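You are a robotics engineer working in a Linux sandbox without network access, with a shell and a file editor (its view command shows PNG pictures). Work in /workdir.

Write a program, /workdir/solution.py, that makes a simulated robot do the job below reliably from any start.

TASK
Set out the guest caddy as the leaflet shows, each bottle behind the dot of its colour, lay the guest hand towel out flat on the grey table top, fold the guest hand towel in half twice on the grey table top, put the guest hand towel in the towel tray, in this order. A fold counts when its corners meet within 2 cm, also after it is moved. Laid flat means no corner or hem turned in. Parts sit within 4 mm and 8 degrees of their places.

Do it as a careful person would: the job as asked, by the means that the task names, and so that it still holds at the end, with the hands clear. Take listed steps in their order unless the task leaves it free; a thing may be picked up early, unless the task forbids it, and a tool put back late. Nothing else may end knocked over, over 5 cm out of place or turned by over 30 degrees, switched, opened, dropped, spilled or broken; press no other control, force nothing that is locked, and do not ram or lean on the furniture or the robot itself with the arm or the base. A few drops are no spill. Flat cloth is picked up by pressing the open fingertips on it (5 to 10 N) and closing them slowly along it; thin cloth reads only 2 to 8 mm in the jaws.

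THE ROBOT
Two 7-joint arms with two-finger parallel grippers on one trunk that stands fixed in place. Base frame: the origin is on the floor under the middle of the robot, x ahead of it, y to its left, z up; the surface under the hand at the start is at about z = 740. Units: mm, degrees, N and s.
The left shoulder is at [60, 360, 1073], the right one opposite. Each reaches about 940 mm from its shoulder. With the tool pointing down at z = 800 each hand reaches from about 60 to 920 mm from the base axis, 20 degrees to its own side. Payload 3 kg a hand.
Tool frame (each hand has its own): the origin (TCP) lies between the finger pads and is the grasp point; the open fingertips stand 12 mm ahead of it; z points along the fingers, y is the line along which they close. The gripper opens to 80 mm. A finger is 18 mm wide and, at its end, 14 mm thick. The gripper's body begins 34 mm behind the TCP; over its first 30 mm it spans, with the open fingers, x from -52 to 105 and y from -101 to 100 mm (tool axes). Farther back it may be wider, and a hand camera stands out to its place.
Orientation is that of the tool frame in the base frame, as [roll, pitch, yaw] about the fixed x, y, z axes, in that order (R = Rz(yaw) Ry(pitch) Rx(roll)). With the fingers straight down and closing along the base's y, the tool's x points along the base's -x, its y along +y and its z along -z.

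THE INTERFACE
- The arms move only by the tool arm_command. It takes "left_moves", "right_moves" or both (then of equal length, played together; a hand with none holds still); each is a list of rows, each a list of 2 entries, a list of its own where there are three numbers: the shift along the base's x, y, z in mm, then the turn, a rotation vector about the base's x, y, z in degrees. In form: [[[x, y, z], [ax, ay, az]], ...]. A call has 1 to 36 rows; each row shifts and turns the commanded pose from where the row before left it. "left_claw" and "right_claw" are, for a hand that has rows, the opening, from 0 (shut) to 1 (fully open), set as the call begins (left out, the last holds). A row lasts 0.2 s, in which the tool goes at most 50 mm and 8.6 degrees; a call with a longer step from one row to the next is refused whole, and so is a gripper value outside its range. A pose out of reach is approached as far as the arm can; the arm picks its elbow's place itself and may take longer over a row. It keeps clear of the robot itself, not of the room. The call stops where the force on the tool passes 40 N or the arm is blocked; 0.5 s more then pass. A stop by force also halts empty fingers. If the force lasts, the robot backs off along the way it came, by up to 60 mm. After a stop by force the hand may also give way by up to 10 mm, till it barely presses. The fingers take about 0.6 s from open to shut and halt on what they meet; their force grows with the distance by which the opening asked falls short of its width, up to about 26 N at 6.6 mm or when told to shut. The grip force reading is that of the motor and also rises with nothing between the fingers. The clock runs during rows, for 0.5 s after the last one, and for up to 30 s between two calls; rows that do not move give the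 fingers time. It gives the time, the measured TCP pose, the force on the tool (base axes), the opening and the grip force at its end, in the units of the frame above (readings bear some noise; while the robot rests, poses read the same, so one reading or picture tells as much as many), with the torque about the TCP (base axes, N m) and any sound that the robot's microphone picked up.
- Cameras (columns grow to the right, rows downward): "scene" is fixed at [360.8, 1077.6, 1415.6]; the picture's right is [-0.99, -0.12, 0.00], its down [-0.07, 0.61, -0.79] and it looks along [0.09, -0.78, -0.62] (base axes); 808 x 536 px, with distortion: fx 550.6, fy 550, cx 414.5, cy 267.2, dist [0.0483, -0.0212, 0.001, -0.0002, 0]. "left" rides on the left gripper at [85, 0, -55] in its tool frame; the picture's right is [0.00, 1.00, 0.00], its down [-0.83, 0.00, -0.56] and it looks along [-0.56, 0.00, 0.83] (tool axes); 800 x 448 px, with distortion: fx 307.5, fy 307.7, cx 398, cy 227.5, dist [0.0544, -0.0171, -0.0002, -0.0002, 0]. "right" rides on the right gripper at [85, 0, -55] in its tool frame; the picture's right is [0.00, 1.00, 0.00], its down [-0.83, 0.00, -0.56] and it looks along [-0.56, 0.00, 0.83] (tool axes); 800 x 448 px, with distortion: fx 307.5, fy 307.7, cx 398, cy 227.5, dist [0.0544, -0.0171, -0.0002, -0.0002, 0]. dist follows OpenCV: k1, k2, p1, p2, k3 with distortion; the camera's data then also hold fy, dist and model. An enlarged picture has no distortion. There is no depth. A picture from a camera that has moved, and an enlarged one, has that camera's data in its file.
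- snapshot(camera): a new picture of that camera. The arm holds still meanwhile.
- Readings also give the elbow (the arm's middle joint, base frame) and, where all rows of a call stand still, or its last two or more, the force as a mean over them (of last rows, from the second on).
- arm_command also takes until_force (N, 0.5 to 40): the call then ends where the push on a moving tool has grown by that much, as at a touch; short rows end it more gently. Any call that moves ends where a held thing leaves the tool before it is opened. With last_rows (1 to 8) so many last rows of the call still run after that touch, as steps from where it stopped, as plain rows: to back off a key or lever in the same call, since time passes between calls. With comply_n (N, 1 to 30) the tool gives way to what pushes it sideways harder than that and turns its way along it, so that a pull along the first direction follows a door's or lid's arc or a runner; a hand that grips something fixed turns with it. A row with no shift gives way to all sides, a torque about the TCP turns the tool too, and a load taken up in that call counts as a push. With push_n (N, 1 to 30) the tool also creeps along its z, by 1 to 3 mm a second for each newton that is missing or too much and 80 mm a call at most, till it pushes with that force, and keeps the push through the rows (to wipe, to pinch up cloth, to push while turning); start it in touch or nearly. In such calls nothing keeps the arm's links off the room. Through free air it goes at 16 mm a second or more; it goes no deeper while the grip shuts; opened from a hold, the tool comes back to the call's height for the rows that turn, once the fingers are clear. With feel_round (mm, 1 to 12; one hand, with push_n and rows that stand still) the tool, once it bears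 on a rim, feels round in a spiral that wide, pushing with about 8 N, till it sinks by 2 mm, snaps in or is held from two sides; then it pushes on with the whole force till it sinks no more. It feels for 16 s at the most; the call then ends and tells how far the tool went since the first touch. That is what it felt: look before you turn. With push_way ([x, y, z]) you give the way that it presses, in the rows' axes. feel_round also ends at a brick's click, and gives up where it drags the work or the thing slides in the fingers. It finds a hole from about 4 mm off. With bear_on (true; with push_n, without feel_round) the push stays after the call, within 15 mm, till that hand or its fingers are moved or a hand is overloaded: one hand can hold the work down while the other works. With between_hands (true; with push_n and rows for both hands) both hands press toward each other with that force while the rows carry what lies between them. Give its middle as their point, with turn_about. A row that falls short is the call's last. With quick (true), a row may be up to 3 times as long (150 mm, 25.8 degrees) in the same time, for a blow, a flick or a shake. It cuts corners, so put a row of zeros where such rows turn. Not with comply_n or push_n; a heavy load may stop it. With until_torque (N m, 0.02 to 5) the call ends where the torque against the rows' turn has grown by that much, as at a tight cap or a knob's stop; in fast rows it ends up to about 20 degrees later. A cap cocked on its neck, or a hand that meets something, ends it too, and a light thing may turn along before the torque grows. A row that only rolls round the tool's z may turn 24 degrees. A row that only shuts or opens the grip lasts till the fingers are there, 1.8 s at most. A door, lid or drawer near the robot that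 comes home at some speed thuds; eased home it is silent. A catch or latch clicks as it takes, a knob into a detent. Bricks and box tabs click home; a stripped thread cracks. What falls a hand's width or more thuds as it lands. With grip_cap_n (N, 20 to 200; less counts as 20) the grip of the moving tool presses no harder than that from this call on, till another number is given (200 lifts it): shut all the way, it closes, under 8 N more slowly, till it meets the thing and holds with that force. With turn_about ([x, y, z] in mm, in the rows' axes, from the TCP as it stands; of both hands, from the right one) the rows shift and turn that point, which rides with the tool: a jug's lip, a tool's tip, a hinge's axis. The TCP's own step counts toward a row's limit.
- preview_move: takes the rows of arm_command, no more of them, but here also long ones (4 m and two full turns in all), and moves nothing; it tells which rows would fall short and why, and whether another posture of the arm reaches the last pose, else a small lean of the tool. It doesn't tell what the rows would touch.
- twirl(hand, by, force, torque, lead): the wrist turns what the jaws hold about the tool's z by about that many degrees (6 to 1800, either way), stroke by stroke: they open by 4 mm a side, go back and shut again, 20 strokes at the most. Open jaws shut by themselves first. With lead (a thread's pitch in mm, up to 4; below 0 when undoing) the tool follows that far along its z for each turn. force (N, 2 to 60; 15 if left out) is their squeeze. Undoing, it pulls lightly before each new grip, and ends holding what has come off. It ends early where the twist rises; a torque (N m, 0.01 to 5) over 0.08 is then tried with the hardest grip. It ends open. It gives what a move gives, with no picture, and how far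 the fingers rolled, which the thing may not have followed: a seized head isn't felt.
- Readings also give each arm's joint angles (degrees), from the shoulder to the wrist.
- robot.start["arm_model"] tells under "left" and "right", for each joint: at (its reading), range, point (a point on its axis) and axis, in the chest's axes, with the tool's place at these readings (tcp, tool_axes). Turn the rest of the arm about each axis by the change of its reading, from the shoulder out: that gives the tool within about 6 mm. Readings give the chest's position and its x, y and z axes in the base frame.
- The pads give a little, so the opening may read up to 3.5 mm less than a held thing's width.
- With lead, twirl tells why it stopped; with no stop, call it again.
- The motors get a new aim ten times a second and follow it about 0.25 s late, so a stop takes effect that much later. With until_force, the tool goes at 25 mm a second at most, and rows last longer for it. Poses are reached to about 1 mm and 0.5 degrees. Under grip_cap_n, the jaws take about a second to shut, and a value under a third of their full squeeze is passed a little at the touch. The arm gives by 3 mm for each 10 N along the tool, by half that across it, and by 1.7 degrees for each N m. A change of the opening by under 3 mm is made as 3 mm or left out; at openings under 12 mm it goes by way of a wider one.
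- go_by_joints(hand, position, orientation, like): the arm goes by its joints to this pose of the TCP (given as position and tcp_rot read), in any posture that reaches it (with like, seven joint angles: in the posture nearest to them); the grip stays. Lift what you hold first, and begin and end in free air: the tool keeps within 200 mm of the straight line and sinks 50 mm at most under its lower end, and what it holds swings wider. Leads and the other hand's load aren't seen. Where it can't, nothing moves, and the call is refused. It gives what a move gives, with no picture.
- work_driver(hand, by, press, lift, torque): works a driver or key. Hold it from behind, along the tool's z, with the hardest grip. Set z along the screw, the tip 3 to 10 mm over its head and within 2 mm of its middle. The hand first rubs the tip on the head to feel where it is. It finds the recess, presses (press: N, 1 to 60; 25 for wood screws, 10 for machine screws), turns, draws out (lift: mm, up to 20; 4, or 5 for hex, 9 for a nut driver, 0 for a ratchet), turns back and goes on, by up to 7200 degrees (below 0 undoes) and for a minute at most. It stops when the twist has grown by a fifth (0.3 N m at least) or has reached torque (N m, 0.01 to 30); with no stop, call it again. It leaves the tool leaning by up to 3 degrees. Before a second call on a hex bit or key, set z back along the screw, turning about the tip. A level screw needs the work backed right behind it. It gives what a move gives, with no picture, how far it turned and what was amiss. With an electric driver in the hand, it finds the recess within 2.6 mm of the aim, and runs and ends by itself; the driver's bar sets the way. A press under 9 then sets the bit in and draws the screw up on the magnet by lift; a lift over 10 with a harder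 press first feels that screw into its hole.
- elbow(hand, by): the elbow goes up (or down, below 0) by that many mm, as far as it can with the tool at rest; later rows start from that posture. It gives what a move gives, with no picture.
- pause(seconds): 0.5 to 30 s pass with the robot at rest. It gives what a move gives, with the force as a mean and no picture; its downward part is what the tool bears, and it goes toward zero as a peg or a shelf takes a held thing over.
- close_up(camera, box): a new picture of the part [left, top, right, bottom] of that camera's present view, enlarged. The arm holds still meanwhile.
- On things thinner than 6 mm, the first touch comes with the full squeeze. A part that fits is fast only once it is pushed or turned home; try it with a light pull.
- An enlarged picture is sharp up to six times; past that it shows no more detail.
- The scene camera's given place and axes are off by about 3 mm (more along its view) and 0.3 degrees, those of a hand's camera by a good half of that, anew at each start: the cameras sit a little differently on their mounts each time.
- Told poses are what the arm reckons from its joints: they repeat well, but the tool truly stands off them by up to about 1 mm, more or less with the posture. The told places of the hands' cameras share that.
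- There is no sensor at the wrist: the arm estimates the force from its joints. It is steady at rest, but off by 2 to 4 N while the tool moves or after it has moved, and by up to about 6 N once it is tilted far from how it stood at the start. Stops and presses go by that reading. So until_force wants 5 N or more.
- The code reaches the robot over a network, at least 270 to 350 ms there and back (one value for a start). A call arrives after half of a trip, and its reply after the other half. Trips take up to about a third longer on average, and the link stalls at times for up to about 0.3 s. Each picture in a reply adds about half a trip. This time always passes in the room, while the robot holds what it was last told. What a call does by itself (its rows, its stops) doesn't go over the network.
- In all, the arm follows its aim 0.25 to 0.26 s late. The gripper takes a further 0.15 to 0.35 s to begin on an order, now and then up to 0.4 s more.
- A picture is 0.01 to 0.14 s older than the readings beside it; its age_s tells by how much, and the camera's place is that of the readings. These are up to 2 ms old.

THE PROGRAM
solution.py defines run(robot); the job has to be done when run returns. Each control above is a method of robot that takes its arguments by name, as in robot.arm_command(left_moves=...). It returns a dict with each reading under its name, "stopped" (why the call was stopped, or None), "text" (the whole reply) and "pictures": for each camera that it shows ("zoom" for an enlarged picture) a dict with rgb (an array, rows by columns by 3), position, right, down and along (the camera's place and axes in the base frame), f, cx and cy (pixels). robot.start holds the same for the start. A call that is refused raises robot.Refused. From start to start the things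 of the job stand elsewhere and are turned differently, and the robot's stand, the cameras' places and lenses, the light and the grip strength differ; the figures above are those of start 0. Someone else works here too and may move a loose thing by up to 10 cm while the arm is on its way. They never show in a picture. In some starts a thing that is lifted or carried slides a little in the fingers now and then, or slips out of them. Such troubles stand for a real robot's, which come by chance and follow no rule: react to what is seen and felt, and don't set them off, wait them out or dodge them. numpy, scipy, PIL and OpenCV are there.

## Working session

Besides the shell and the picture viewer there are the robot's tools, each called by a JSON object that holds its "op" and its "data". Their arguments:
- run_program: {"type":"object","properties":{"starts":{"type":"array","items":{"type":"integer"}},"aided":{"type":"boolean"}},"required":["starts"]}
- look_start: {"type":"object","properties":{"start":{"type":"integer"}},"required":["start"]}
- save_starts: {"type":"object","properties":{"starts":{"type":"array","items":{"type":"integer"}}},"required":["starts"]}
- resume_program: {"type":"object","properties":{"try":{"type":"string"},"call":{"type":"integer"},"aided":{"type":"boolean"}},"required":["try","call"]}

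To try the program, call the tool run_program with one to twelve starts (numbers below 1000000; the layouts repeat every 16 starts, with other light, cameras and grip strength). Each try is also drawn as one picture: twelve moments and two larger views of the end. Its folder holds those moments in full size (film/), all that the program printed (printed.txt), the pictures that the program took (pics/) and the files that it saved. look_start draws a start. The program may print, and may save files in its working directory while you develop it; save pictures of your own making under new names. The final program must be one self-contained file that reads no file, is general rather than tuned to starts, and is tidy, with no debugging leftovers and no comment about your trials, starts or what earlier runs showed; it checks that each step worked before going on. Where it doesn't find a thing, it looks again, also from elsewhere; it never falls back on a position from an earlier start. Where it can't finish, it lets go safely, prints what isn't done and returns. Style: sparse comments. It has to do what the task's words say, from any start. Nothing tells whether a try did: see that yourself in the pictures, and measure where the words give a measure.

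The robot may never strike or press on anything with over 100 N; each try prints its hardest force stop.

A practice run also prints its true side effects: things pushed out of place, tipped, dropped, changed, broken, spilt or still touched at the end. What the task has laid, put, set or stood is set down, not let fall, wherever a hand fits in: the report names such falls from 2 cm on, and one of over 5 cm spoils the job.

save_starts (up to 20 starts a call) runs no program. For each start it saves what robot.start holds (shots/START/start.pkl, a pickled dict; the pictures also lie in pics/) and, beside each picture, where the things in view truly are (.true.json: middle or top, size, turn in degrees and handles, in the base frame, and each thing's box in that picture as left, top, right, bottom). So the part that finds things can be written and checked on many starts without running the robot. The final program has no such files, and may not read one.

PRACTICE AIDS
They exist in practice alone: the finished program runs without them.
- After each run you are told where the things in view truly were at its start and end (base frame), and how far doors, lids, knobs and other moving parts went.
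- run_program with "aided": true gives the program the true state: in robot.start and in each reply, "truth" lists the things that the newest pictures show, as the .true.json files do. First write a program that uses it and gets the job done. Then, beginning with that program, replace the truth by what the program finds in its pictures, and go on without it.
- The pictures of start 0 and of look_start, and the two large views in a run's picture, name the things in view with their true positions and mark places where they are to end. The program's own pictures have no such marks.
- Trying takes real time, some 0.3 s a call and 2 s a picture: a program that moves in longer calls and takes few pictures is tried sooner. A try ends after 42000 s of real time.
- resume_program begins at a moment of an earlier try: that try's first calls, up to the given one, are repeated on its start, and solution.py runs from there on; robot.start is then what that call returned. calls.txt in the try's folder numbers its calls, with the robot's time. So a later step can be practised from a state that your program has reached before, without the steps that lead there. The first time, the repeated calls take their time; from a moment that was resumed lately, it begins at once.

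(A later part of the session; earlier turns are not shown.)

```bash
cd /workdir; cat src/f_outline.py src/h_main.py; cat /tmp/s42b.sh; for s in 218 219 220 222 224; do echo == $s; bash /tmp/s42b.sh 042_start$s | head -70; done
```

```text
# ---------------------------------------------------------------- the towel's outline

WIDTH, LENGTH, LAYER = 297.0, 411.0, 6.0
Corner = namedtuple("Corner", "at inward angle doubt step")


def line_through(points):
    """The middle, direction and scatter of points along a line."""
    middle = points.mean(0)
    _, spread, axis = np.linalg.svd(points - middle, full_matrices=False)
    return middle, axis[0] * np.sign(axis[0] @ (points[-1] - points[0]) + 1e-9), spread[1] / math.sqrt(len(points))


def crossing(a, u, b, v):
    return a + u * ((b - a) @ left_of(v)) / (u @ left_of(v) + 1e-9)


class Outline:
    """The rim of the towel on the table, anticlockwise in steps of 2 mm, where it lies so many layers deep."""

    def __init__(self, view, layers=1):
        self.points, self.seen, self.area, self.corners = np.zeros((0, 2)), np.zeros(0, bool), 0.0, []
        mask = cv2.morphologyEx(np.uint8(view.mask("purple")) & view.open, cv2.MORPH_CLOSE, np.ones((3, 3)))
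        bulk = cv2.morphologyEx(mask, cv2.MORPH_OPEN, np.ones((15, 15)))
        _, pieces = cv2.connectedComponents(mask)
        spots = view.onto(np.argwhere(bulk[::4, ::4])[:, ::-1] * 4, TABLE) if bulk[::4, ::4].any() else np.zeros((0, 2))
        near = pieces[::4, ::4][bulk[::4, ::4] > 0][(np.abs(spots - (560, 50)) < (440, 700)).all(1)]
        if len(near) < 40:
            return
        large = cv2.resize(np.float32(pieces == np.bincount(near).argmax()), None, fx=3, fy=3)
        rims = cv2.findContours(np.uint8(large > 0.5), cv2.RETR_EXTERNAL, cv2.CHAIN_APPROX_NONE)[0]
        pixels = (max(rims, key=len)[:, 0] - 1) / 3
        high, low = view.onto(pixels, TABLE + LAYER * layers), view.onto(pixels, TABLE + 1)
        sense = np.sign(cv2.contourArea(np.float32(high), True))
        inward = sense * left_of(np.roll(high, -12, 0) - np.roll(high, 12, 0))
        points = np.where(((view.eye[:2] - high) * inward).sum(1, keepdims=True) < 0, low, high)[::int(sense)]
        points = np.mean([np.roll(points, k, 0) for k in range(-3, 4)], 0)
        run = np.cumsum(norm(points - np.roll(points, 1, 0), axis=1))
        at = np.arange(0, run[-1], 2.0)
        self.points = np.column_stack([np.interp(at, run, c) for c in points.T])
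        seen = cv2.erode(view.open, np.ones((7, 7)))[view.index(pixels)][::int(sense)]
        self.seen = np.interp(at, run, seen) > 0.99
        self.area = cv2.contourArea(np.float32(self.points)) / (WIDTH * LENGTH)
        self.find_corners()

    def find_corners(self):
        """A corner of the towel is square and sharp, between straight hems; a fold seldom is all that."""
        points = self.points
        before, after = unit(points - np.roll(points, 10, 0)), unit(np.roll(points, -10, 0) - points)
        bend = np.degrees(np.arctan2((left_of(before) * after).sum(1), (before * after).sum(1)))
        for i in np.flatnonzero((bend > 45) & (bend >= np.max([np.roll(bend, k) for k in range(-10, 11)], 0))):
            arms = [points.take(i + np.arange(*span), 0, mode="wrap") for span in ((-17, -2), (3, 18))]
            if self.seen.take(i + np.arange(-9, 10), mode="wrap").all():
                (a, u, first), (b, v, second) = map(line_through, arms)
                angle, tip = 180 - wrap(heading(v) - heading(u), 90), crossing(a, u, b, v)
                blunt = norm(points.take(i + np.arange(-4, 5), 0, mode="wrap") - tip, axis=1).min()
                doubt = abs(angle - 88) / 15 + blunt / 3 + (first + second) / 1.5
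                self.corners.append(Corner(tip if blunt < 6 else points[i], unit(v - u), angle, doubt, i))

    def plain_spot(self, step):
        middle, along, _ = line_through(self.points.take(step + np.arange(-12, 13), 0, mode="wrap"))
        return Corner(middle, left_of(along), 180.0, 3.5, step % len(self.points))

    def hems(self):
        """(doubt, first end, second end) for stretches of the rim that may be a short hem, likeliest first."""
        pairs, found = list(itertools.permutations(self.corners, 2)), []
        for corner in self.corners:
            pairs += [(corner, self.plain_spot(corner.step + 140)), (self.plain_spot(corner.step - 140), corner)]
        for a, b in pairs:
            chord, rim = norm(a.at - b.at), 2 * ((b.step - a.step) % len(self.points))
            if 190 < chord < 420:
                misfit = min(abs(rim - WIDTH), abs(rim - LENGTH) + 30) / 20 + (rim - chord) / 40
                found.append((a.doubt + b.doubt + misfit, a, b))
        return sorted(found, key=lambda hem: hem[0])

    @property
    def middle(self):
        return (self.points.min(0) + self.points.max(0)) / 2

    def inside(self, xy):
        return cv2.pointPolygonTest(np.float32(self.points), tuple(xy), True)

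    def square_corner(self, xy, yaw, within):
        """Where the outermost layers near xy end, for a corner that points toward yaw; None if it isn't in view."""
        near = np.flatnonzero(norm(self.points - xy, axis=1) < within)
        if not len(near):
            return None
        tip = near[np.argmax(self.points[near] @ way(yaw))]
        steps = tip + np.arange(-14, 15)
        rim, normals = self.points.take(steps, 0, mode="wrap"), way(yaw + vec(-45, 45))
        corner = (rim @ normals.T).max(0) @ normals
        good = self.seen.take(steps[7:-7], mode="wrap").all() and norm(corner - self.points[tip]) < 19
        return corner if good else None

    def quad(self, ahead=0.0):
        """Looking that way, the corners at the far right, far left, near left and near right; None if it has no four."""
        yaws = wrap(cv2.minAreaRect(np.float32(self.points))[2], ahead, 90) + vec(-45, 45, 135, 225)
        corners = [self.square_corner(self.middle, yaw, LENGTH) for yaw in yaws]
        return None if any(corner is None for corner in corners) else np.array(corners)

    def end_corners(self, ahead):
        quad = self.quad(ahead)
        return [Corner(quad[i], unit(unit(quad[[i - 1, i + 1]] - quad[i]).sum(0)), 90.0, 0.0, 0) for i in (0, 1)]

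    def is_rectangle(self, depth, width, slack, ahead=0.0):
        quad = self.quad(ahead)
        if quad is None:
            return False
        lengths = norm(quad - np.roll(quad, 1, 0), axis=1)
        filled = self.area * WIDTH * LENGTH / cv2.contourArea(np.float32(quad))
        return np.abs(lengths - [depth, width] * 2).max() < slack and abs(filled - 1) < 0.07


def top_corner(view, near, normals, layers):
    """The corner of the uppermost layer: going outward along either normal, it ends at the first dark line."""
    steps, ends = np.arange(-70.0, 36.0), vec(-25, -25)
    for k in (0, 1, 0, 1):
        beside = ends[1 - k] - np.arange(7, 24, 2)
        spots = near + steps[:, None, None] * normals[k] + beside[:, None] * normals[1 - k]
        pixels = np.float32(view.pixels(at_height(spots, TABLE + LAYER * layers)))
        profile = np.log(cv2.remap(np.float32(view.image[..., 0]), pixels, None, cv2.INTER_LINEAR).clip(0.02))
        dark = np.flatnonzero(np.median(profile[:-4] - profile[4:], 1) > 0.14)
        if not len(dark):
            return None
        ends[k] = steps[dark[0] + 3]
    return near + ends @ normals


# ---------------------------------------------------------------- the job

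def do_job(bench, undone):
    caddy = Caddy(bench)
    view = bench.get_bearings()
    caddy.read_dots(view)
    towel = Towel(bench)
    undone["caddy"] = caddy.set_out(view)
    for _ in range(2):
        if undone["caddy"]:
            towel.draw_aside()
            undone["caddy"] = caddy.set_out()
    undone["towel"] = [] if towel.put_away() else ["its corners meeting within 2 cm"]
    undone["caddy"] = ["the last check"]
    caddy.look_over()
    undone["caddy"] = caddy.set_out()


def run(robot):
    bench = Bench(robot)
    undone = {"caddy": [part.name for part in bench.parts], "towel": ["folding it and putting it in the tray"]}
    try:
        do_job(bench, undone)
    except Exception as reason:
        print("Stopped:", reason)
    bench.clear_hands()
    print("\n".join(f"Not done, {job}: {', '.join(what)}" for job, what in undone.items() if what) or "Done.")
for n in "$@"; do echo "== $n"; grep -vE "gauge|TRIM|shift|STOP.*force on the tool changed|drop lean|choose_site|even_out|PREVIEW|sight|INSP|lay s|would fall" /workdir/runs/$n/log.txt | sed -E 's/ \[\(\[.*\)\]//; s/pinch -> //; s/, 7([0-9][0-9])\]/|\1]/g; s/, /,/g; s/ pitch.*//; s/\]\] [01]\.[0-9]+ 7.*/]]/; s/^[0-9]+ //; s/draw_taut [0-9.]+ ->/taut/; s/stopped in row [0-9]+//; s/; the commanded.*//' | cut -c1-130; done
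== 218
== 042_start218
20.5 look a0.29 False [[592,-81|43],[677,-26|43],[666,76|43],[423,66|47]] 0.29 811.0
   hems 23:5.5 3-:7.0 -3:7.2 23:7.2
43.3 True  L1/1 d34 gap[4.6,4.3]
52.4 taut 126.22   
78.2 look a0.98 [404,292,410,295] [[837,-95|43],[823,200|43],[420,196|43],[425,-92|44]]
100.4 True  L1/1 d34 gap[4.8,4.6]
132.9 True  L2/1 d48 gap[6.2,5.9]
142.1 ERR1 1 [-4,11,6] [5,18,11]
151.6 look a0.50 [206,306,204,301] [[604,-91|43],[606,204|43],[602,215|49],[609,-73|54]]
174.9 True  L2/2 d56 gap[7.6,10.8]
206.4 look a0.25 [203,156,205,145] [[598,203|71],[607,204|43],[604,216|48],[604,216|57]]
225.8 True  L4/1 d44 gap[5.0]
235.0 look a0.25 [204,156,207,146] [[603,205|61],[609,205|43],[606,216|48],[607,217|56]]
237.9 ERR2 True 12.8 [[-3,11,8],[-2,12,16],[-6,0,21]] 13
240.6 look a0.25 [204,156,208,146] [[603,205|61],[609,205|43],[606,216|48],[607,217|56]]
246.7 look a0.25 [204,156,207,145] [[603,205|61],[609,205|43],[606,216|48],[607,217|56]]
264.4 True  L4/4 d66 gap[17.7]
280.0 transfer -> True   
283.2 look a0.26 [210,153,206,150] [[787,463|67],[777,467|49],[772,477|54],[784,480|58]]
287.8 TRAY True 17.8 [[-1,11,14],[11,9,18],[8,-7,27]] 21
287.8 DONE True
295.2 look a0.26 [210,153,206,151] [[787,463|67],[777,467|49],[772,477|54],[784,480|58]]
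   hems 3-:7.5 --:7.8 -3:7.9 --:8.1
312.0 True  L4/4 d66 gap[17.4]
329.1 transfer -> True   
329.1 unfold -> True   
333.1 look a0.25 [207,157,205,146] [[632,170|61],[626,186|43],[624,199|48],[636,190|52]]
   hems --:8.0 --:8.0 --:8.4 --:8.4
348.3 True  L4/2 d60 gap[11.1]
363.9 unfold -> None   
375.3 look a0.33 False [[617,-160|69],[638,116|43],[614,-100|80],[629,-143,802]] 0.33 802.0
   hems -1:6.3 1-:6.7 -1:8.7 --:11.1
401.0 True  L1/1 d34 gap[4.2,10.6]
409.2 taut 120.86   
431.6 look a0.30 [101,338,161,309] [[529,74|43],[492,209|71],[601,-72|43],[596,-115|50]] 0.3 810.0
   hems --:7.9 3-:8.4 3-:8.7 3-:9.5
451.9 True  L1/1 d34 gap[5.6,4.5]
462.8 taut 167.21   
489.3 look a0.64 False [[593,113|43],[402,310|43],[743,96|50],[555,-125|43]]
   hems 32:2.9 21:4.9 2-:5.6 32:5.6
510.9 True  L1/1 d34 gap[4.6,4.5]
517.9 taut 126.91   
547.4 look a0.98 [403,293,413,298] [[832,-72|43],[803,223|43],[405,191|49],[420,-101|47]]
568.5 True  L1/1 d34 gap[4.5,3.2]
600.8 True  L2/1 d48 gap[5.8,5.9]
622.9 True  L2/1 d48 gap[4.9,6.3]
631.3 ERR1 1 [-12,16,22] [10,25,0]
642.0 look a0.51 [199,314,206,301] [[604,-85|43],[620,209|43],[608,225|65],[614,-60|43]]
666.8 True  L2/2 d56 gap[7.8,4.4]
683.9 look a0.49 [202,299,208,291] [[605,-70|43],[619,211|43],[608,226|63],[616,-52|52]]
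710.7 True  L2/2 d60 gap[7.1,8.4]
724.3 GIVEUP time
724.3 DONE False
== 219
== 042_start219
21.5 look a0.30 [187,189,187,234] [[631,-82|43],[697,-12|43],[682,71|43],[441,39|52]] 0.29 809.0
   hems 23:4.8 3-:6.3 3-:6.8 23:6.9
42.2 True  L1/1 d34 gap[4.6,5.3]
50.2 taut 123.99   
73.7 look a0.98 [409,292,407,296] [[797,-190|43],[810,105|43],[402,112|43],[392,-174|43]]
93.2 True  L1/1 d34 gap[4.3,4.6]
124.5 True  L2/1 d48 gap[4.6,8.9]
147.5 True  L2/1 d48 gap[5.0,5.9]
156.2 ERR1 0 [-4,24,0] [-12,16,7]
167.1 look a0.50 [208,311,186,303] [[592,-180|43],[581,105|43],[569,89|50],[588,-204|43]]
   hems --:4.0 31:4.4 --:5.7 3-:6.1
188.0 True  L2/1 d48 gap[5.0,4.6]
193.9 taut 130.72   
218.7 look a1.00 [413,296,414,296] [[812,-184|43],[813,110|43],[400,109|50],[398,-185|44]]
239.4 True  L1/1 d34 gap[4.0,4.6]
269.7 True  L2/1 d48 gap[10.9,6.3]
291.2 True  L2/1 d48 gap[5.6,5.9]
300.1 ERR1 0 [-4,13,8] [-20,21,6]
312.5 look a0.49 [203,316,190,302] [[591,-182|43],[589,111|43],[569,90|49],[587,-195|51]]
   hems --:3.5 31:5.3 --:6.0 --:6.0
331.9 True  L2/1 d48 gap[6.3,5.0]
345.4 look a0.49 [201,319,188,300] [[584,-182|43],[583,111|43],[562,91|49],[580,-198|52]]
   hems --:3.7 31:5.1 --:5.7 -1:6.2
365.3 True  L2/1 d48 gap[6.6,5.0]
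378.8 look a0.49 [203,318,188,301] [[582,-180|43],[577,111|43],[556,90|49],[574,-199|51]]
   hems --:3.7 31:5.7 01:6.1 --:6.2
406.0 pleat -> True  [11.6] [[541,-163,759,-180,0,0]] 
429.1 shake_out -> None   
442.6 look a0.36 [204,118,331,224] [[394,-96|49],[644,49|43],[529,12|44],[370,-138|54]]
   hems 1-:6.4 3-:6.8 -3:6.9 -1:6.9
463.1 True  L1/1 d34 gap[4.6,4.6]
469.0 taut 117.05   
492.2 look a0.68 [275,306,282,296] [[477,-188|59],[462,104|57],[717,109|43],[725,-186|50]]
   hems 32:3.1 --:3.6 -3:3.8 2-:4.2
511.5 True  L1/1 d34 gap[3.6,4.6]
518.0 taut 131.87   
541.9 look a1.00 [415,295,415,298] [[831,-163|43],[812,132|49],[400,117|45],[416,-178|43]]
562.8 True  L1/1 d34 gap[3.0,4.0]
593.8 True  L2/1 d48 gap[3.3,12.9]
602.1 ERR1 0 [-21,23,6] [-11,21,2]
613.5 look a0.50 [194,319,189,299] [[599,-196|43],[571,98|48],[560,77|50],[578,-219|49]]
   hems --:2.9 --:5.8 --:5.8 -1:6.1
634.1 True  L2/1 d48 gap[4.6,5.0]
640.2 taut 132.76   
665.6 look a0.57 False [[673,87|43],[404,127|55],[387,102|43],[413,-192|48]]
   hems 23:4.1 -3:5.5 3-:5.8 30:6.0
684.7 True  L1/1 d34 gap[4.6,3.6]
691.2 taut 126.51   
717.0 look a0.98 [403,293,415,298] [[813,-174|43],[806,125|43],[403,115|52],[398,-171|43]]
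737.3 True  L1/1 d34 gap[4.6,4.0]
767.7 True  L2/1 d48 gap[5.9,5.6]
791.5 True  L2/1 d48 gap[12.5,5.6]
799.6 ERR1 0 [1,12,6] [8,17,3]
799.6 GIVEUP time
799.6 DONE False
== 220
== 042_start220
30.0 look a0.31 [190,194,198,241] [[556,87|43],[619,161|43],[591,258|43],[350,191|50]] 0.31 811.0
   hems 23:5.0 23:6.9 3-:7.0 23:7.1
55.7 True  L1/1 d34 gap[4.7,4.7]
63.7 taut 122.25   
90.4 look a0.97 [415,288,415,296] [[790,41|43],[781,335|43],[369,315|43],[374,40|48]]
112.5 True  L1/1 d34 gap[4.7,4.7]
129.4 ERR1 1 [-5,11,8] [11,17,5]
140.6 look a0.51 [208,306,205,304] [[589,28|43],[605,321|43],[600,332|51],[600,45|48]]
165.9 True  L2/2 d56 gap[6.2,8.6]
193.9 look a0.25 [204,160,207,144] [[582,320|71],[602,315|43],[598,326|49],[594,332|59]]
211.6 True  L4/1 d44 gap[5.1]
220.7 look a0.25 [205,157,210,148] [[593,312|67],[605,310|43],[600,321|49],[595,327|58]]
223.6 ERR2 True 20.0 [[-5,11,9],[-10,17,18],[-12,2,27]] 20
226.3 look a0.25 [205,157,210,148] [[593,312|67],[605,310|43],[600,321|49],[595,327|58]]
232.9 look a0.25 [205,157,209,148] [[593,312|67],[605,310|43],[600,321|49],[595,327|58]]
250.0 True  L4/4 d66 gap[17.2]
265.4 transfer -> True   
269.0 look a0.26 [211,154,204,152] [[674,541|70],[678,546|49],[676,553|55],[674,556|63]]
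272.6 TRAY True 16.8 [[0,7,15],[-1,11,23],[-5,-4,30]] 15
272.6 DONE True
279.1 look a0.26 [211,154,204,152] [[674,541|70],[678,546|49],[676,553|55],[674,556|63]]
   hems --:7.3 3-:7.6 --:7.9 3-:8.0
295.7 True  L4/4 d66 gap[16.8]
311.7 transfer -> True   
311.7 unfold -> True   
315.5 look a0.25 [206,151,195,152] [[600,297|68],[615,300|43],[618,305|49],[615,308|56]]
   hems 3-:7.5 -3:7.9 3-:7.9 --:7.9
329.8 True  L4/2 d60 gap[12.1]
342.5 unfold -> None   
345.2 look a0.36 [115,307,230,210] [[558,-22|43],[617,268|43],[571,-14|56],[566,-32|49]]
   hems 31:5.3 -1:6.6 3-:6.7 1-:7.0
  STOP 168 365.0  (right hand): the held thing left the tool
368.6 True  L1/1 d34 gap[5.9,4.7]
379.7 taut 180.08   
403.6 look a0.52 [271,376,125,318] [[643,305|43],[376,369|51],[383,45|48],[395,8|56]]
   hems -0:5.2 01:6.2 --:6.4 -0:6.6
  STOP 186 422.3  (right hand): the held thing left the tool
425.2 True  L1/1 d34 gap[5.5,6.2]
436.8 taut 188.27   
463.0 look a0.57 [277,399,131,418] [[406,424|66],[668,356|49],[481,-14|43],[541,61|57]]
   hems 21:5.5 2-:6.0 -1:6.1 10:6.4
483.7 True  L1/1 d34 gap[4.3,3.5]
494.9 taut 187.60   
517.8 look a0.94 [302,407,288,419] [[701,408|78],[422,412|75],[379,27|44],[663,5|43]]
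   hems 23:4.1 --:5.2 3-:5.8 23:5.8
547.3 True  L1/1 d34 gap[3.5,4.7]
554.4 taut 128.62   
583.5 look a0.99 [411,291,415,298] [[777,361|48],[806,66|43],[395,34|49],[379,321|57]]
605.5 True  L1/1 d34 gap[4.7,3.5]
638.2 True  L2/1 d48 gap[5.5,12.9]
645.6 ERR1 0 [-13,11,1] [-17,19,10]
657.1 look a0.51 [201,317,204,303] [[612,335|45],[609,39|43],[592,58|53],[599,346|46]]
   hems --:3.7 --:5.9 1-:6.2 --:6.2
678.3 True  L2/1 d48 gap[5.1,4.7]
684.6 taut 133.10   
709.6 look a1.00 [416,294,415,298] [[758,317|48],[738,22|43],[329,44|49],[351,334|57]]
731.1 True  L1/1 d34 gap[5.1,3.1]
762.0 True  L2/1 d48 gap[5.5,5.5]
770.9 ERR1 0 [-8,13,4] [-19,19,12]
770.9 GIVEUP time
770.9 DONE False
== 222
== 042_start222
27.5 look a0.30 [185,179,195,229] [[448,146|43],[541,188|43],[555,268|43],[309,320|48]] 0.3 806.0
   hems 23:4.3 23:6.5 3-:6.6 23:6.8
55.5 True  L1/1 d34 gap[3.8,5.0]
63.6 taut 121.88   
93.4 look a0.99 [411,291,415,295] [[769,385|45],[777,93|43],[367,95|54],[358,380|43]]
115.6 True  L1/1 d34 gap[4.6,3.2]
148.5 True  L2/1 d48 gap[13.8,5.1]
156.6 ERR1 0 [-6,12,6] [-3,11,10]
168.0 look a0.51 [203,308,206,306] [[632,384|43],[626,95|43],[623,106|53],[626,396|49]]
   hems --:3.5 13:4.6 --:5.9 10:6.0
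188.8 True  L2/1 d48 gap[5.1,5.1]
195.1 taut 129.05   
224.7 look a0.98 [401,294,416,299] [[728,383|44],[720,84|43],[306,100|46],[327,389|43]]
224.7 ERR1 0 [-401,6,-1] [-414,16,3]
227.2 look a0.98 [401,294,415,299] [[728,383|44],[720,84|43],[306,100|46],[327,389|43]]
227.2 ERR1 0 [-401,6,-1] [-414,16,3]
229.0 look a0.98 [400,294,415,299] [[728,383|44],[720,84|43],[306,100|46],[327,389|43]]
229.0 ERR1 0 [-401,6,-1] [-414,16,3]
230.8 look a0.98 [400,294,414,299] [[728,383|44],[720,84|43],[306,100|46],[327,389|43]]
230.8 ERR1 0 [-401,6,-1] [-414,16,3]
232.6 look a0.98 [401,294,415,299] [[728,383|44],[720,84|43],[306,100|46],[327,389|43]]
   hems 32:2.5 10:3.0 03:4.4 21:4.4
263.3 True  L1/1 d34 gap[9.1,3.7]
269.5 taut 127.78   
294.2 look a0.76 [315,301,314,297] [[669,391|44],[680,96|43],[472,92|49],[454,382|53]]
   hems --:2.4 10:2.8 0-:3.0 -1:3.8
315.6 True  L1/1 d34 gap[4.8,4.8]
323.0 taut 134.09   
349.4 look a0.72 [296,300,303,299] [[627,380|44],[626,82|43],[409,72|46],[437,363|49]]
   hems 10:3.1 0-:3.9 --:4.1 -1:4.4
371.7 True  L1/1 d34 gap[5.0,4.6]
377.5 taut 130.14   
407.2 look a1.00 [417,296,408,299] [[327,371|45],[338,81|51],[742,77|43],[746,376|45]]
430.8 True  L1/1 d34 gap[4.6,2.9]
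462.4 True  L2/1 d48 gap[13.4,4.5]
472.9 ERR1 0 [-14,20,11] [-2,25,6]
484.2 look a0.50 [193,316,203,306] [[601,401|55],[616,116|49],[618,91|43],[615,381|44]]
   hems --:4.0 --:6.2 23:6.2 --:6.3
506.7 True  L2/1 d48 gap[5.1,13.0]
525.4 look a0.50 [194,317,198,306] [[589,402|56],[612,113|50],[616,92|43],[606,384|44]]
   hems --:4.3 23:5.7 --:6.2 --:6.6
547.4 True  L2/1 d48 gap[5.1,8.8]
562.0 look a0.50 [196,315,204,307] [[590,401|53],[614,114|51],[615,94|43],[603,384|44]]
   hems --:4.2 --:6.3 --:6.5 23:6.7
578.2 pleat -> True  [9.0] [[557,347,760,0,0,0]] 
598.0 shake_out -> None   
601.6 look a0.31 [267,121,235,190] [[440,107|64],[586,195|43],[631,207|43],[441,108|58]]
   hems -2:5.5 -2:6.6 --:6.9 2-:7.5
625.7 True  L1/1 d34 gap[10.6,4.5]
633.7 taut 116.94   
661.4 look a0.38 [86,343,186,291] [[373,42|58],[541,108|45],[428,376|56],[429,119,816]] 0.37 816.0
   hems 1-:6.3 -0:6.7 --:6.7 --:7.0
682.4 True  L1/1 d34 gap[3.8,5.0]
689.6 taut 121.37   
715.7 look a0.43 [163,329,137,348] [[493,59|44],[389,106|63],[407,308|50],[527,383|43]] 0.42 826.0
   hems --:5.9 0-:6.2 03:6.5 -3:6.7
  STOP 297 736.3  (left hand): the force on the tool passed its limit at 40 N (the readings are from after the stop)
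737.8 True  L1/1 d34 gap[8.5,4.8]
743.8 taut 120.45   
762.2 GIVEUP time
762.2 DONE False
== 224
== 042_start224
29.2 look a0.29 [186,179,193,233] [[486,194|43],[562,259|43],[553,345|43],[307,329|44]] 0.29 809.0
   hems 23:4.9 3-:6.8 2-:6.9 -3:6.9
61.6 True  L1/1 d34 gap[3.2,4.7]
71.1 taut 124.04   
97.8 look a1.00 [416,294,411,297] [[786,124|46],[796,419|43],[382,427|45],[378,139|48]]
120.5 True  L1/1 d34 gap[3.6,6.8]
156.3 True  L2/1 d48 gap[6.5,6.5]
178.6 True  L2/1 d48 gap[6.1,6.8]
186.5 ERR1 0 [-24,4,10] [5,23,5]
200.2 look a0.50 [206,304,206,303] [[595,101|43],[591,395|43],[567,399|53],[600,124|48]]
   hems --:3.8 01:5.5 --:5.6 --:6.7
222.6 True  L2/1 d48 gap[6.1,4.3]
229.3 taut 132.51   
256.0 look a0.99 [413,290,415,298] [[748,95|45],[787,390|43],[377,435|43],[341,155|54]]
279.2 True  L1/1 d34 gap[4.3,5.0]
314.6 True  L2/1 d48 gap[6.1,6.1]
323.6 ERR1 1 [-7,12,7] [11,25,8]
338.7 look a0.50 [204,309,207,302] [[590,107|43],[594,403|43],[587,415|50],[601,132|51]]
367.1 True  L2/2 d56 gap[8.3,14.8]
398.6 look a0.25 [210,152,206,143] [[578,403|76],[594,404|43],[588,419|47],[593,407|59]]
417.2 True  L4/1 d44 gap[5.0]
427.3 look a0.25 [210,152,207,144] [[591,401|65],[597,403|43],[591,418|48],[596,406|57]]
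431.2 ERR2 True 16.8 [[-6,15,8],[-1,3,17],[-6,-2,25]] 17
434.7 look a0.25 [209,151,207,144] [[591,401|65],[597,403|43],[591,418|48],[596,406|57]]
441.8 look a0.25 [210,152,208,144] [[591,401|65],[597,403|43],[591,418|48],[596,406|57]]
459.2 True  L4/4 d66 gap[19.4]
476.1 transfer -> True   
480.0 look a0.26 [214,155,206,150] [[596,643|64],[590,649|49],[578,664|56],[599,648|56]]
483.8 TRAY True 14.0 [[-11,16,16],[9,-2,16],[6,-6,24]] 28
483.8 DONE True
490.3 look a0.26 [214,154,206,150] [[596,643|64],[590,649|49],[578,664|56],[599,648|56]]
   hems --:7.3 --:7.6 --:7.8 --:7.9
508.6 True  L4/4 d66 gap[21.6]
525.6 transfer -> True   
525.6 unfold -> True   
529.7 look a0.25 [211,154,204,148] [[607,362|59],[606,369|43],[589,388|49],[610,367|50]]
   hems --:7.1 --:7.7 --:7.7 --:8.1
545.8 True  L4/2 d60 gap[10.1]
554.0 unfold -> None   
556.4 look a0.43 False [[593,35|43],[618,328|43],[602,351|45],[602,53|53]]
   hems --:6.8 --:8.0 0-:8.4 -2:8.6
579.7 True  L1/1 d34 gap[12.2,6.1]
  STOP 264 588.5  (left hand): the held thing left the tool
588.5 taut 140.35   
  SHORT 267 597.9 right hand out of reach,approached as far as the arm can row 5 (row 5: the arm is stretched; short by 6.0 mm and
605.1 put_down -> False   
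621.9 look a0.21 [103,231,98,250] [[793,121|43],[722,214|43],[748,324|46],[777,219|42]] 0.2 829.0
   hems -0:6.8 0-:7.7 --:8.9 0-:9.0
638.4 pleat -> True  [10.1] [[784,263,778,0,4,0]] 
647.3 drag -> True   
649.3 look a0.30 [166,279,152,217] [[684,38|43],[589,149|43],[758,309|45],[647,139|42]] 0.3 821.0
   hems 02:5.2 0-:6.3 -0:6.4 -2:7.4
672.1 True  L1/1 d34 gap[16.9,3.2]
680.9 taut 139.08   
712.6 look a0.30 [142,390,38,369] [[446,159|43],[393,388|43],[529,509|71],[462,398|45]] 0.28 822.0
   hems -2:7.6 -2:8.4 --:8.7 --:8.8
728.8 pleat -> True  [7.6] [[429,407,778,0,0,0]] 
741.1 drag -> True   
741.1 GIVEUP time
741.1 DONE False
```

```bash
cd /workdir; for s in 210 211 214 215; do bash /tmp/s42b.sh 042_start$s | grep -A3 "L4/2"; done; ls runs/042_start224 runs/042_start224/pics | head -30; grep -n "look a0.43" runs/042_start224/log.txt | cut -c1-200; grep -n "look a0.36" runs/042_start220/log.txt | cut -c1-200; cat dev/y1.py; cat dev/w8.py
```

```text
332.2 True  L4/2 d60 gap[7.1]
340.5 unfold -> None   
354.0 look a0.42 False [[572,-115|43],[595,175|43],[598,181|49],[560,-111|66]]
   hems 02:4.2 -2:5.9 0-:6.9 --:7.0
335.8 True  L4/2 d60 gap[7.0]
344.1 unfold -> None   
346.7 look a0.43 [102,306,205,317] [[643,266|43],[580,-21|43],[582,-14|49],[643,277|51]]
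   hems 13:3.9 -3:5.9 1-:6.3 -1:6.8
375.9 True  L4/2 d60 gap[11.1]
383.8 unfold -> None   
396.7 look a0.34 False [[625,108|43],[576,-184|48],[576,-189|66],[578,-171|68]]
   hems 20:5.6 30:6.0 0-:6.5 2-:7.6
382.1 True  L4/2 d60 gap[12.6]
390.2 unfold -> None   
392.9 look a0.36 False [[549,-78|43],[564,220|43],[532,-68|58],[550,-85|57]]
   hems 31:4.1 3-:6.0 -1:6.2 -3:6.4
runs/042_start224:
calls.txt
film
film.png
log.txt
pics
printed.txt
solution.py
truth_004.json
truth_006.json
truth_007.json
truth_012.json
truth_034.json
truth_037.json
truth_038.json
truth_047.json
truth_048.json
truth_050.json
truth_051.json
truth_057.json
truth_058.json
truth_070.json
truth_071.json
truth_083.json
truth_084.json
truth_088.json
truth_107.json
truth_110.json
truth_111.json
truth_120.json
81:252 556.4 look a0.43 False [[593, 35, 743], [618, 328, 743], [602, 351, 745], [602, 53, 753]] 0.44 779.0
48:160 345.2 look a0.36 [115, 307, 230, 210] [[558, -22, 743], [617, 268, 743], [571, -14, 756], [566, -32, 749]] 0.36 789.0
LIMIT=720
_full=run
def f1(T,tag):
    C=tw()[T.order]; f=vec(1,T.sideways,1); log(SPY.n,SPY.t,tag,I((C[1]-C[0])*f),I((C[2]-C[3])*f),'A',I(C[0][:2]),I(C[3][:2]))
_eo=Towel.even_out
def even_out(T,s,l):
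    global NEAT
    NEAT=14.3; T.k=0; return _eo(T,s,l)
Towel.even_out=even_out
_g=Towel.gauge
def gauge(T,h,t,n,layers):
    r=_g(T,h,t,n,layers)
    if layers==2 and h=='right': f1(T,'TRIM%d'%T.k); T.k+=1
    return r
Towel.gauge=gauge
_sh=Towel.shift
def shift(T,s,p):
    global NEAT
    NEAT=16.5; log('   shift',{h[0]:I(v*(1,T.sideways)) for h,v in s.items()}); return _sh(T,s,p)
Towel.shift=shift
_rl=Towel.release
def release(T,h,gap=50,shift=(0,0)):
    if gap==47 or gap==51: log('   drop lean',[I(T.arms.pose(k)[4:]) for k in h],[I(T.arms.pose(k)[:3]) for k in h])
    return _rl(T,h,gap,shift)
Towel.release=release
@guarded
def run(robot):
    if 'truth' not in robot.start and 'R' not in globals(): return _run(robot._r)
    trace_towel()
    b=Bench(robot); b.get_bearings(); loose(b); T=Towel(b)
    try:
        while SPY.t<LIMIT: r=T.put_away(); log(SPY.n,SPY.t,'DONE',r); T.shunned=[]
    except GiveUp as e: log('GIVEUP',e)
    b.clear_hands()
def state(T):
    C=tw()[T.order]; X=way(T.hem_end); N=np.array([X,T.sideways*left_of(X)])
    return [I([*(N@(c-C[0])[:2]),c[2]-740]) for c in C[1:]],spreadof(C[:,:2])
_in=Towel.inspect
def inspect(T,o):
    r=_in(T,o); tray=T.in_tray(o.middle)
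    if hasattr(T,'order'): log(SPY.n,SPY.t,'INSP','tray' if tray else 'table',r and I(r[2]@r[1]),*state(T),sides(o,T.hem_end),*(['low',I(r[2]@(r[0]+r[1]-LOW[0])),I(LOW[0]-tw()[T.order[0],:2])] if r and LOW[0] is not None else [])); LOW[0]=None
    return r
Towel.inspect=inspect
_sq=Towel.square_up
LOW=[None]
def square_up(T,o,wanted,low=None):
    LOW[0]=low; r=_sq(T,o,wanted,low); log(SPY.n,SPY.t,'TRAY' if T.in_tray(o.middle) else 'ERR2',r<20,round(r,1) if r<99 else None,*state(T)); return r
Towel.square_up=square_up
_ff=Towel.first_fold
def first_fold(T,o):
    C=tw(); i=np.argsort(C[:,0]); B,A=(sorted(j,key=lambda k:-C[k,1]*T.sideways) for j in(i[:2],i[2:])); T.order=[A[0],B[0],B[1],A[1]]
    r=_ff(T,o); C=tw()[T.order]; f=vec(1,T.sideways,1)
    log(SPY.n,SPY.t,'ERR1',r,I((C[1]-C[0])*f),I((C[2]-C[3])*f)); return r
Towel.first_fold=first_fold
_lk=Towel.look
def look(T,layers=1):
    if SPY.t>LIMIT and SPY.truth: raise GiveUp('time')
    o=_lk(T,layers); twlog(f'look a{o.area:.2f} {sides(o,T.hem_end)}'); return o
Towel.look=look
_lay=Towel.lay
def lay(T,p,d): log('   lay short' if d else '   lay sure'); return _lay(T,p,d)
Towel.lay=lay
_pa=Towel.put_away
def put_away(T):
    try: return _pa(T)
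    except GiveUp as e: log(SPY.n,SPY.t,'GIVEUP',e); return False
Towel.put_away=put_away
LIMIT=980
def bt(s):
    if 'guest caddy' not in SPY.truth: return ''
    t,c=SPY.truth.get('guest toothbrush'),SPY.truth['guest caddy']; F=upright(c['centre'],TABLE,c['yaw']+90)
    return t and f"true{(carry(np.linalg.inv(F),t['centre'])[:2]-(36.6,-98)).round()} z{t['foot_top_z'][0]} tilt{t['tilt']} yaw{I(wrap(t['yaw']-c['yaw']))} caddy{c['centre'][:2]} est{s.bench.caddy[:2,3]}"

_dj=do_job
def do_job(*a):
    try: _dj(*a); log(SPY.n,SPY.t,'DONE',a[1])
    except Exception:
        import traceback; log('CRASH',traceback.format_exc()[-500:]); raise
_run=run
@guarded
def run(robot):
    trace_towel(); trace(Caddy,'set_out',args=False); trace(Caddy,'put_in'); trace(Caddy,'look_over'); trace(Caddy,'plan',args=False); trace(Caddy,'see_brush_in_hole',lambda s,v:bt(s),False); trace(Towel,'crosswise_site')
    trace(Caddy,'is_home',lambda s,p,v:f'{tr(p.name)} seat{s.seat(p)[:2,3]}')
    _run(robot)
```

```bash
cd /workdir; grep -h "TRIM0" runs/042_start*/log.txt | cut -c1-200; cat dev/w0.py; cat dev/mk.sh
```

```text
59 131.8 TRIM0 [-50, 9, 20] [-54, 12, 18] A [582, 406] [611, 115]
258 687.5 TRIM0 [-5, 10, 3] [31, 34, 1] A [600, 412] [605, 118]
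52 114.3 TRIM0 [-4, 11, 6] [-3, 20, 21] A [610, 220] [608, -75]
53 115.2 TRIM0 [-1, 11, 9] [0, 14, 16] A [557, 235] [559, -59]
57 127.8 TRIM0 [-10, 11, 8] [2, 7, 6] A [611, 339] [626, 52]
304 740.2 TRIM0 [-8, 9, 8] [1, 14, 14] A [606, 334] [609, 38]
58 123.4 TRIM0 [-12, 12, 8] [4, 12, 6] A [616, 164] [605, -130]
292 660.5 TRIM0 [-3, 10, 3] [3, 15, 6] A [620, 161] [599, -136]
55 129.4 TRIM0 [-2, 3, 5] [17, 22, 6] A [541, 274] [536, -21]
295 690.8 TRIM0 [-3, 11, 11] [19, 19, 8] A [545, 275] [541, -21]
52 108.8 TRIM0 [-1, 7, 4] [5, 15, 13] A [544, 182] [536, -113]
233 479.5 TRIM0 [-19, 7, 10] [-13, 23, 18] A [571, 183] [554, -113]
281 577.4 TRIM0 [2, 18, 8] [3, 16, 6] A [564, 179] [542, -113]
52 118.3 TRIM0 [0, 10, 9] [-4, 14, 17] A [604, 203] [605, -92]
252 585.2 TRIM0 [-11, 12, 13] [13, 17, 11] A [620, 211] [609, -82]
52 110.9 TRIM0 [-9, 16, 8] [26, 31, 0] A [592, -192] [597, 104]
123 256.2 TRIM0 [-5, 17, 12] [10, 21, 0] A [601, -182] [595, 111]
261 580.3 TRIM0 [-19, 14, 21] [-22, 17, 0] A [611, -202] [604, 91]
337 754.4 TRIM0 [1, 13, 10] [17, 22, 0] A [602, -174] [584, 121]
55 129.4 TRIM0 [-5, 11, 8] [11, 17, 5] A [605, 321] [589, 28]
262 622.8 TRIM0 [-11, 13, 3] [-15, 13, 10] A [620, 332] [617, 42]
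320 748.1 TRIM0 [-6, 12, 4] [-17, 14, 26] A [620, 333] [606, 39]
61 132.9 TRIM0 [-9, 11, 15] [5, 9, 5] A [638, 384] [632, 94]
189 448.4 TRIM0 [-8, 18, 11] [21, 22, 0] A [617, 386] [619, 91]
58 139.5 TRIM0 [0, 12, 5] [7, 16, 6] A [595, 399] [601, 104]
131 298.2 TRIM0 [-7, 12, 12] [15, 23, 8] A [593, 404] [591, 107]
import random
rnd=random.SystemRandom()
def tw():
    t=SPY.truth.get('guest hand towel'); return np.array(t['own_corners'],float) if t else np.zeros((4,3))
def twlog(tag):
    t=SPY.truth.get('guest hand towel')
    log(SPY.n,SPY.t,tag,*((np.int32(t['own_corners']).tolist(),t['lies_open'],t['top_z']) if t else ()))
def jaw(A,h): return [np.int32(carry(np.linalg.inv(A.frame(h)),x).round()).tolist() for x in tw() if norm(x-A.frame(h)[:3,3])<55 and x[2]>765]
def who(c,C):
    d=norm(C[:,:2]-c.at,axis=1); return int(d.argmin()) if d.min()<14 else '-'
def heights(A,h,inw):
    F=A.frame(h); g=A.gap(h); t=carry(F,[(0,g/2+3,12),(0,-g/2-3,12)]); t=t[np.argsort(-t[:,:2]@inw)]; return (t[:,2]-740).round(1).tolist()
def I(x): return np.int32(np.round(x)).tolist()
NOTE={}
def trace_towel():
    trace(Towel,'choose_site',lambda s:f'{s.near} {s.far} {s.sideways} edge {s.bench.edge:.0f}')
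    trace(Towel,'pinch',lambda s,p,g:f'L{g.layers}/{g.taken} d{g.depth} gap{[NOTE.pop("gap"+h,None) for h in p]} {[NOTE.pop(h,None) for h in p]} pitch{[I(p[h][4:]@way(p[h][3])) for h in p]} at{[I(p[h][:2]) for h in p]}',False)
    trace(Towel,'pleat',lambda s,p:f'{[s.arms.gap(h) for h in p]} {[I(s.arms.pose(h)) for h in p]}',False)
    for n in ('put_down','drag','shake_out','even_out','unfold','transfer','draw_aside'): trace(Towel,n,args=False)
    trace(Towel,'draw_taut')
    fq=Towel.squeeze
    def squeeze(s,inward,pinch):
        for h in inward: NOTE[h]=heights(s.arms,h,inward[h]),I(s.arms.now[h+'_contact_force'][2])
        fq(s,inward,pinch)
        for h in inward: NOTE['gap'+h]=s.arms.gap(h)
    Towel.squeeze=squeeze
    f=Towel.sight
    def sight(s,c,o,l,w):
        r=f(s,c,o,l,w); C=tw()
        if w==25 or not r: log(SPY.n,' sight',w,r and [I(r[h]-c[h]) for h in r],'jaw',[jaw(s.arms,h) for h in HANDS],[s.arms.gap(h) for h in HANDS])
        return r
    Towel.sight=sight
    g=Towel.spread
    def spread(s,o):
        log('   hems',' '.join(f'{who(a,tw())}{who(b,tw())}:{d:.1f}' for d,a,b in o.hems()[:4])); return g(s,o)
    Towel.spread=spread
    fg=Towel.gauge
    def gauge(s,hand,target,normals,layers):
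        r=fg(s,hand,target,normals,layers); C=tw(); C=C[norm(C[:,:2]-target,axis=1)<70]; C=C[np.argsort(C[:,2])]
        log(SPY.n,' gauge',hand[0],layers,r and (I(r[0]),I(r[1])),'truth low..top',[I(normals@(c[:2]-target))+[int(c[2]-740)] for c in C]); return r
    Towel.gauge=gauge
def sides(o,a=0):
    q=o.quad(a); return q is not None and I(norm(q-np.roll(q,1,0),axis=1))
def loose(b):
    b.rest=[Block(t['centre'],t['foot_top_z'][1],vec(t['size'][:2])/2,t['yaw']) for n,t in SPY.truth.items() if n in NAMES.values() and 'brush' not in n or n=='toothbrush rest']
def flat(T,rounds=6):
    for k in range(rounds+1):
        o=T.look(); twlog(f'look a{o.area:.2f} {sides(o)}')
        if o.is_rectangle(*SHAPES[0]): return o
        if k<rounds: T.spread(o)
def spreadof(C): return I(max(norm(a-b) for a in C for b in C))
def trayerr(b):
    t=SPY.truth.get('towel tray')
    return t and b.tray is not None and (I(b.tray[:2,3]-t['centre'][:2]),I(wrap(heading(b.tray[:,0])-t['yaw']-90,0,180)))
#!/bin/bash
cd /workdir; fs=""; for f in "$@"; do fs="$fs dev/$f.py"; done; cat src/*.py dev/dbg.py dev/c3.py $fs > solution.py; python -m py_compile solution.py && wc -l solution.py
```

```bash
cd /workdir; grep -h -B2 "TRIM0" runs/042_start*/log.txt | grep -v "^--" | cut -c1-150 | head -90
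```

```text
   drop lean [[-8, -6], [-8, -6]] [[546, 400, 772], [556, 142, 771]]
58  gauge l 2 ([-44, 5], [-1, 2]) truth low..top [[-5, -3, 3], [-54, 8, 23]]
59 131.8 TRIM0 [-50, 9, 20] [-54, 12, 18] A [582, 406] [611, 115]
   drop lean [[-8, -6], [-8, -6]] [[568, 409, 772], [567, 147, 771]]
257  gauge l 2 ([-11, 14], [-1, 13]) truth low..top [[-2, -3, 3], [-7, 7, 6]]
258 687.5 TRIM0 [-5, 10, 3] [31, 34, 1] A [600, 412] [605, 118]
   drop lean [[-22, -6], [-22, 0]] [[573, 214, 775], [566, -42, 775]]
51  gauge l 2 ([-5, 8], [1, 8]) truth low..top [[-2, -4, 3], [-6, 7, 9]]
52 114.3 TRIM0 [-4, 11, 6] [-3, 20, 21] A [610, 220] [608, -75]
   drop lean [[-22, 0], [-22, 0]] [[521, 232, 774], [517, -30, 774]]
52  gauge l 2 ([-5, 10], [1, 13]) truth low..top [[-3, -4, 3], [-4, 7, 12]]
53 115.2 TRIM0 [-1, 11, 9] [0, 14, 16] A [557, 235] [559, -59]
   drop lean [[-22, 0], [-22, -1]] [[580, 336, 775], [580, 73, 775]]
56  gauge l 2 ([-9, 10], [0, 9]) truth low..top [[0, -3, 3], [-10, 8, 11]]
57 127.8 TRIM0 [-10, 11, 8] [2, 7, 6] A [611, 339] [626, 52]
   drop lean [[-22, 0], [-22, 0]] [[576, 327, 774], [570, 70, 775]]
303  gauge l 2 ([-10, 8], [1, 7]) truth low..top [[-2, -3, 3], [-10, 7, 11]]
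304 740.2 TRIM0 [-8, 9, 8] [1, 14, 14] A [606, 334] [609, 38]
   drop lean [[-21, 0], [-22, 0]] [[581, 158, 774], [571, -97, 775]]
57  gauge l 2 ([-11, 10], [1, 10]) truth low..top [[2, -1, 3], [-11, 11, 11]]
58 123.4 TRIM0 [-12, 12, 8] [4, 12, 6] A [616, 164] [605, -130]
   drop lean [[-22, 1], [-22, 1]] [[585, 156, 774], [562, -101, 775]]
291  gauge l 2 ([-1, 7], [2, 9]) truth low..top [[1, -1, 3], [-2, 9, 6]]
292 660.5 TRIM0 [-3, 10, 3] [3, 15, 6] A [620, 161] [599, -136]
   drop lean [[-22, 1], [-22, 1]] [[505, 268, 774], [494, 13, 774]]
54  gauge l 2 ([-7, 1], [1, 2]) truth low..top [[-2, -2, 3], [-5, 1, 8]]
55 129.4 TRIM0 [-2, 3, 5] [17, 22, 6] A [541, 274] [536, -21]
   drop lean [[-22, 0], [-22, 0]] [[513, 263, 775], [499, 10, 775]]
294  gauge l 2 ([-6, 8], [-1, 15]) truth low..top [[-2, 6, 3], [-5, 17, 14]]
295 690.8 TRIM0 [-3, 11, 11] [19, 19, 8] A [545, 275] [541, -21]
   drop lean [[-22, 1], [-21, 7]] [[508, 173, 775], [494, -78, 775]]
51  gauge l 2 ([-4, 6], [1, 6]) truth low..top [[-2, -1, 3], [-4, 6, 7]]
52 108.8 TRIM0 [-1, 7, 4] [5, 15, 13] A [544, 182] [536, -113]
   drop lean [[-22, 1], [-22, 1]] [[540, 178, 774], [515, -82, 775]]
232  gauge l 2 ([-21, 9], [1, 5]) truth low..top [[-1, 0, 4], [-20, 5, 14]]
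233 479.5 TRIM0 [-19, 7, 10] [-13, 23, 18] A [571, 183] [554, -113]
   drop lean [[-22, 2], [-21, 8]] [[526, 174, 775], [499, -82, 774]]
280  gauge l 2 ([0, 19], [2, 18]) truth low..top [[-1, -1, 4], [-1, 17, 12]]
281 577.4 TRIM0 [2, 18, 8] [3, 16, 6] A [564, 179] [542, -113]
   drop lean [[-22, 0], [-22, 0]] [[568, 196, 774], [564, -60, 774]]
51  gauge l 2 ([-2, 9], [1, 9]) truth low..top [[-2, -2, 3], [-2, 8, 12]]
52 118.3 TRIM0 [0, 10, 9] [-4, 14, 17] A [604, 203] [605, -92]
   drop lean [[0, 0], [0, 0]] [[576, 206, 770], [574, -50, 770]]
251  gauge l 2 ([-8, 8], [2, 3]) truth low..top [[0, -3, 3], [-11, 9, 16]]
252 585.2 TRIM0 [-11, 12, 13] [13, 17, 11] A [620, 211] [609, -82]
   drop lean [[-22, 0], [-22, 0]] [[554, 70, 774], [554, -182, 774]]
51  gauge l 2 ([26, -28], [5, 1]) truth low..top [[1, -1, 3], [27, -31, 3]]
52 110.9 TRIM0 [-9, 16, 8] [26, 31, 0] A [592, -192] [597, 104]
   drop lean [[-22, 0], [-22, -1]] [[555, 82, 775], [565, -179, 775]]
122  gauge l 2 ([12, -24], [9, 1]) truth low..top [[2, -3, 3], [11, -24, 3]]
123 256.2 TRIM0 [-5, 17, 12] [10, 21, 0] A [601, -182] [595, 111]
   drop lean [[-15, 0], [-15, 0]] [[569, 63, 773], [574, -197, 774]]
260  gauge l 2 ([-24, -21], [-1, 1]) truth low..top [[-2, -3, 9], [-24, -19, 9]]
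261 580.3 TRIM0 [-19, 14, 21] [-22, 17, 0] A [611, -202] [604, 91]
   drop lean [[-22, -1], [-22, -2]] [[542, 86, 775], [563, -169, 774]]
336  gauge l 2 ([17, -21], [9, 0]) truth low..top [[2, -1, 3], [17, -24, 3]]
337 754.4 TRIM0 [1, 13, 10] [17, 22, 0] A [602, -174] [584, 121]
   drop lean [[-22, 1], [-21, 8]] [[570, 317, 775], [550, 62, 775]]
54  gauge l 2 ([-9, 9], [0, 10]) truth low..top [[-4, -3, 3], [-9, 8, 11]]
55 129.4 TRIM0 [-5, 11, 8] [11, 17, 5] A [605, 321] [589, 28]
   drop lean [[-22, 1], [-22, 7]] [[591, 327, 775], [580, 67, 774]]
261  gauge l 2 ([-12, 12], [1, 12]) truth low..top [[-3, -2, 3], [-14, 11, 6]]
262 622.8 TRIM0 [-11, 13, 3] [-15, 13, 10] A [620, 332] [617, 42]
   drop lean [[-22, 1], [-22, 1]] [[592, 329, 775], [576, 70, 774]]
319  gauge l 2 ([-9, 10], [0, 11]) truth low..top [[-3, -2, 3], [-10, 10, 7]]
320 748.1 TRIM0 [-6, 12, 4] [-17, 14, 26] A [620, 333] [606, 39]
   drop lean [[-15, 0], [-15, 6]] [[599, 381, 773], [601, 122, 773]]
60  gauge l 2 ([-13, 10], [0, 9]) truth low..top [[-1, -4, 4], [-10, 7, 19]]
61 132.9 TRIM0 [-9, 11, 15] [5, 9, 5] A [638, 384] [632, 94]
   drop lean [[-22, 18], [-22, 18]] [[583, 379, 775], [585, 117, 774]]
188  gauge l 2 ([-9, 12], [-3, 15]) truth low..top [[-4, -3, 5], [-12, 15, 16]]
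189 448.4 TRIM0 [-8, 18, 11] [21, 22, 0] A [617, 386] [619, 91]
   drop lean [[-15, -5], [-15, -6]] [[566, 396, 773], [551, 136, 774]]
57  gauge l 2 ([-1, 7], [1, 8]) truth low..top [[-4, -2, 3], [-4, 10, 8]]
58 139.5 TRIM0 [0, 12, 5] [7, 16, 6] A [595, 399] [601, 104]
   drop lean [[-15, -6], [-15, -6]] [[556, 397, 774], [548, 140, 773]]
130  gauge l 2 ([-9, 7], [2, 7]) truth low..top [[-3, -1, 3], [-10, 10, 15]]
131 298.2 TRIM0 [-7, 12, 12] [15, 23, 8] A [593, 404] [591, 107]
```

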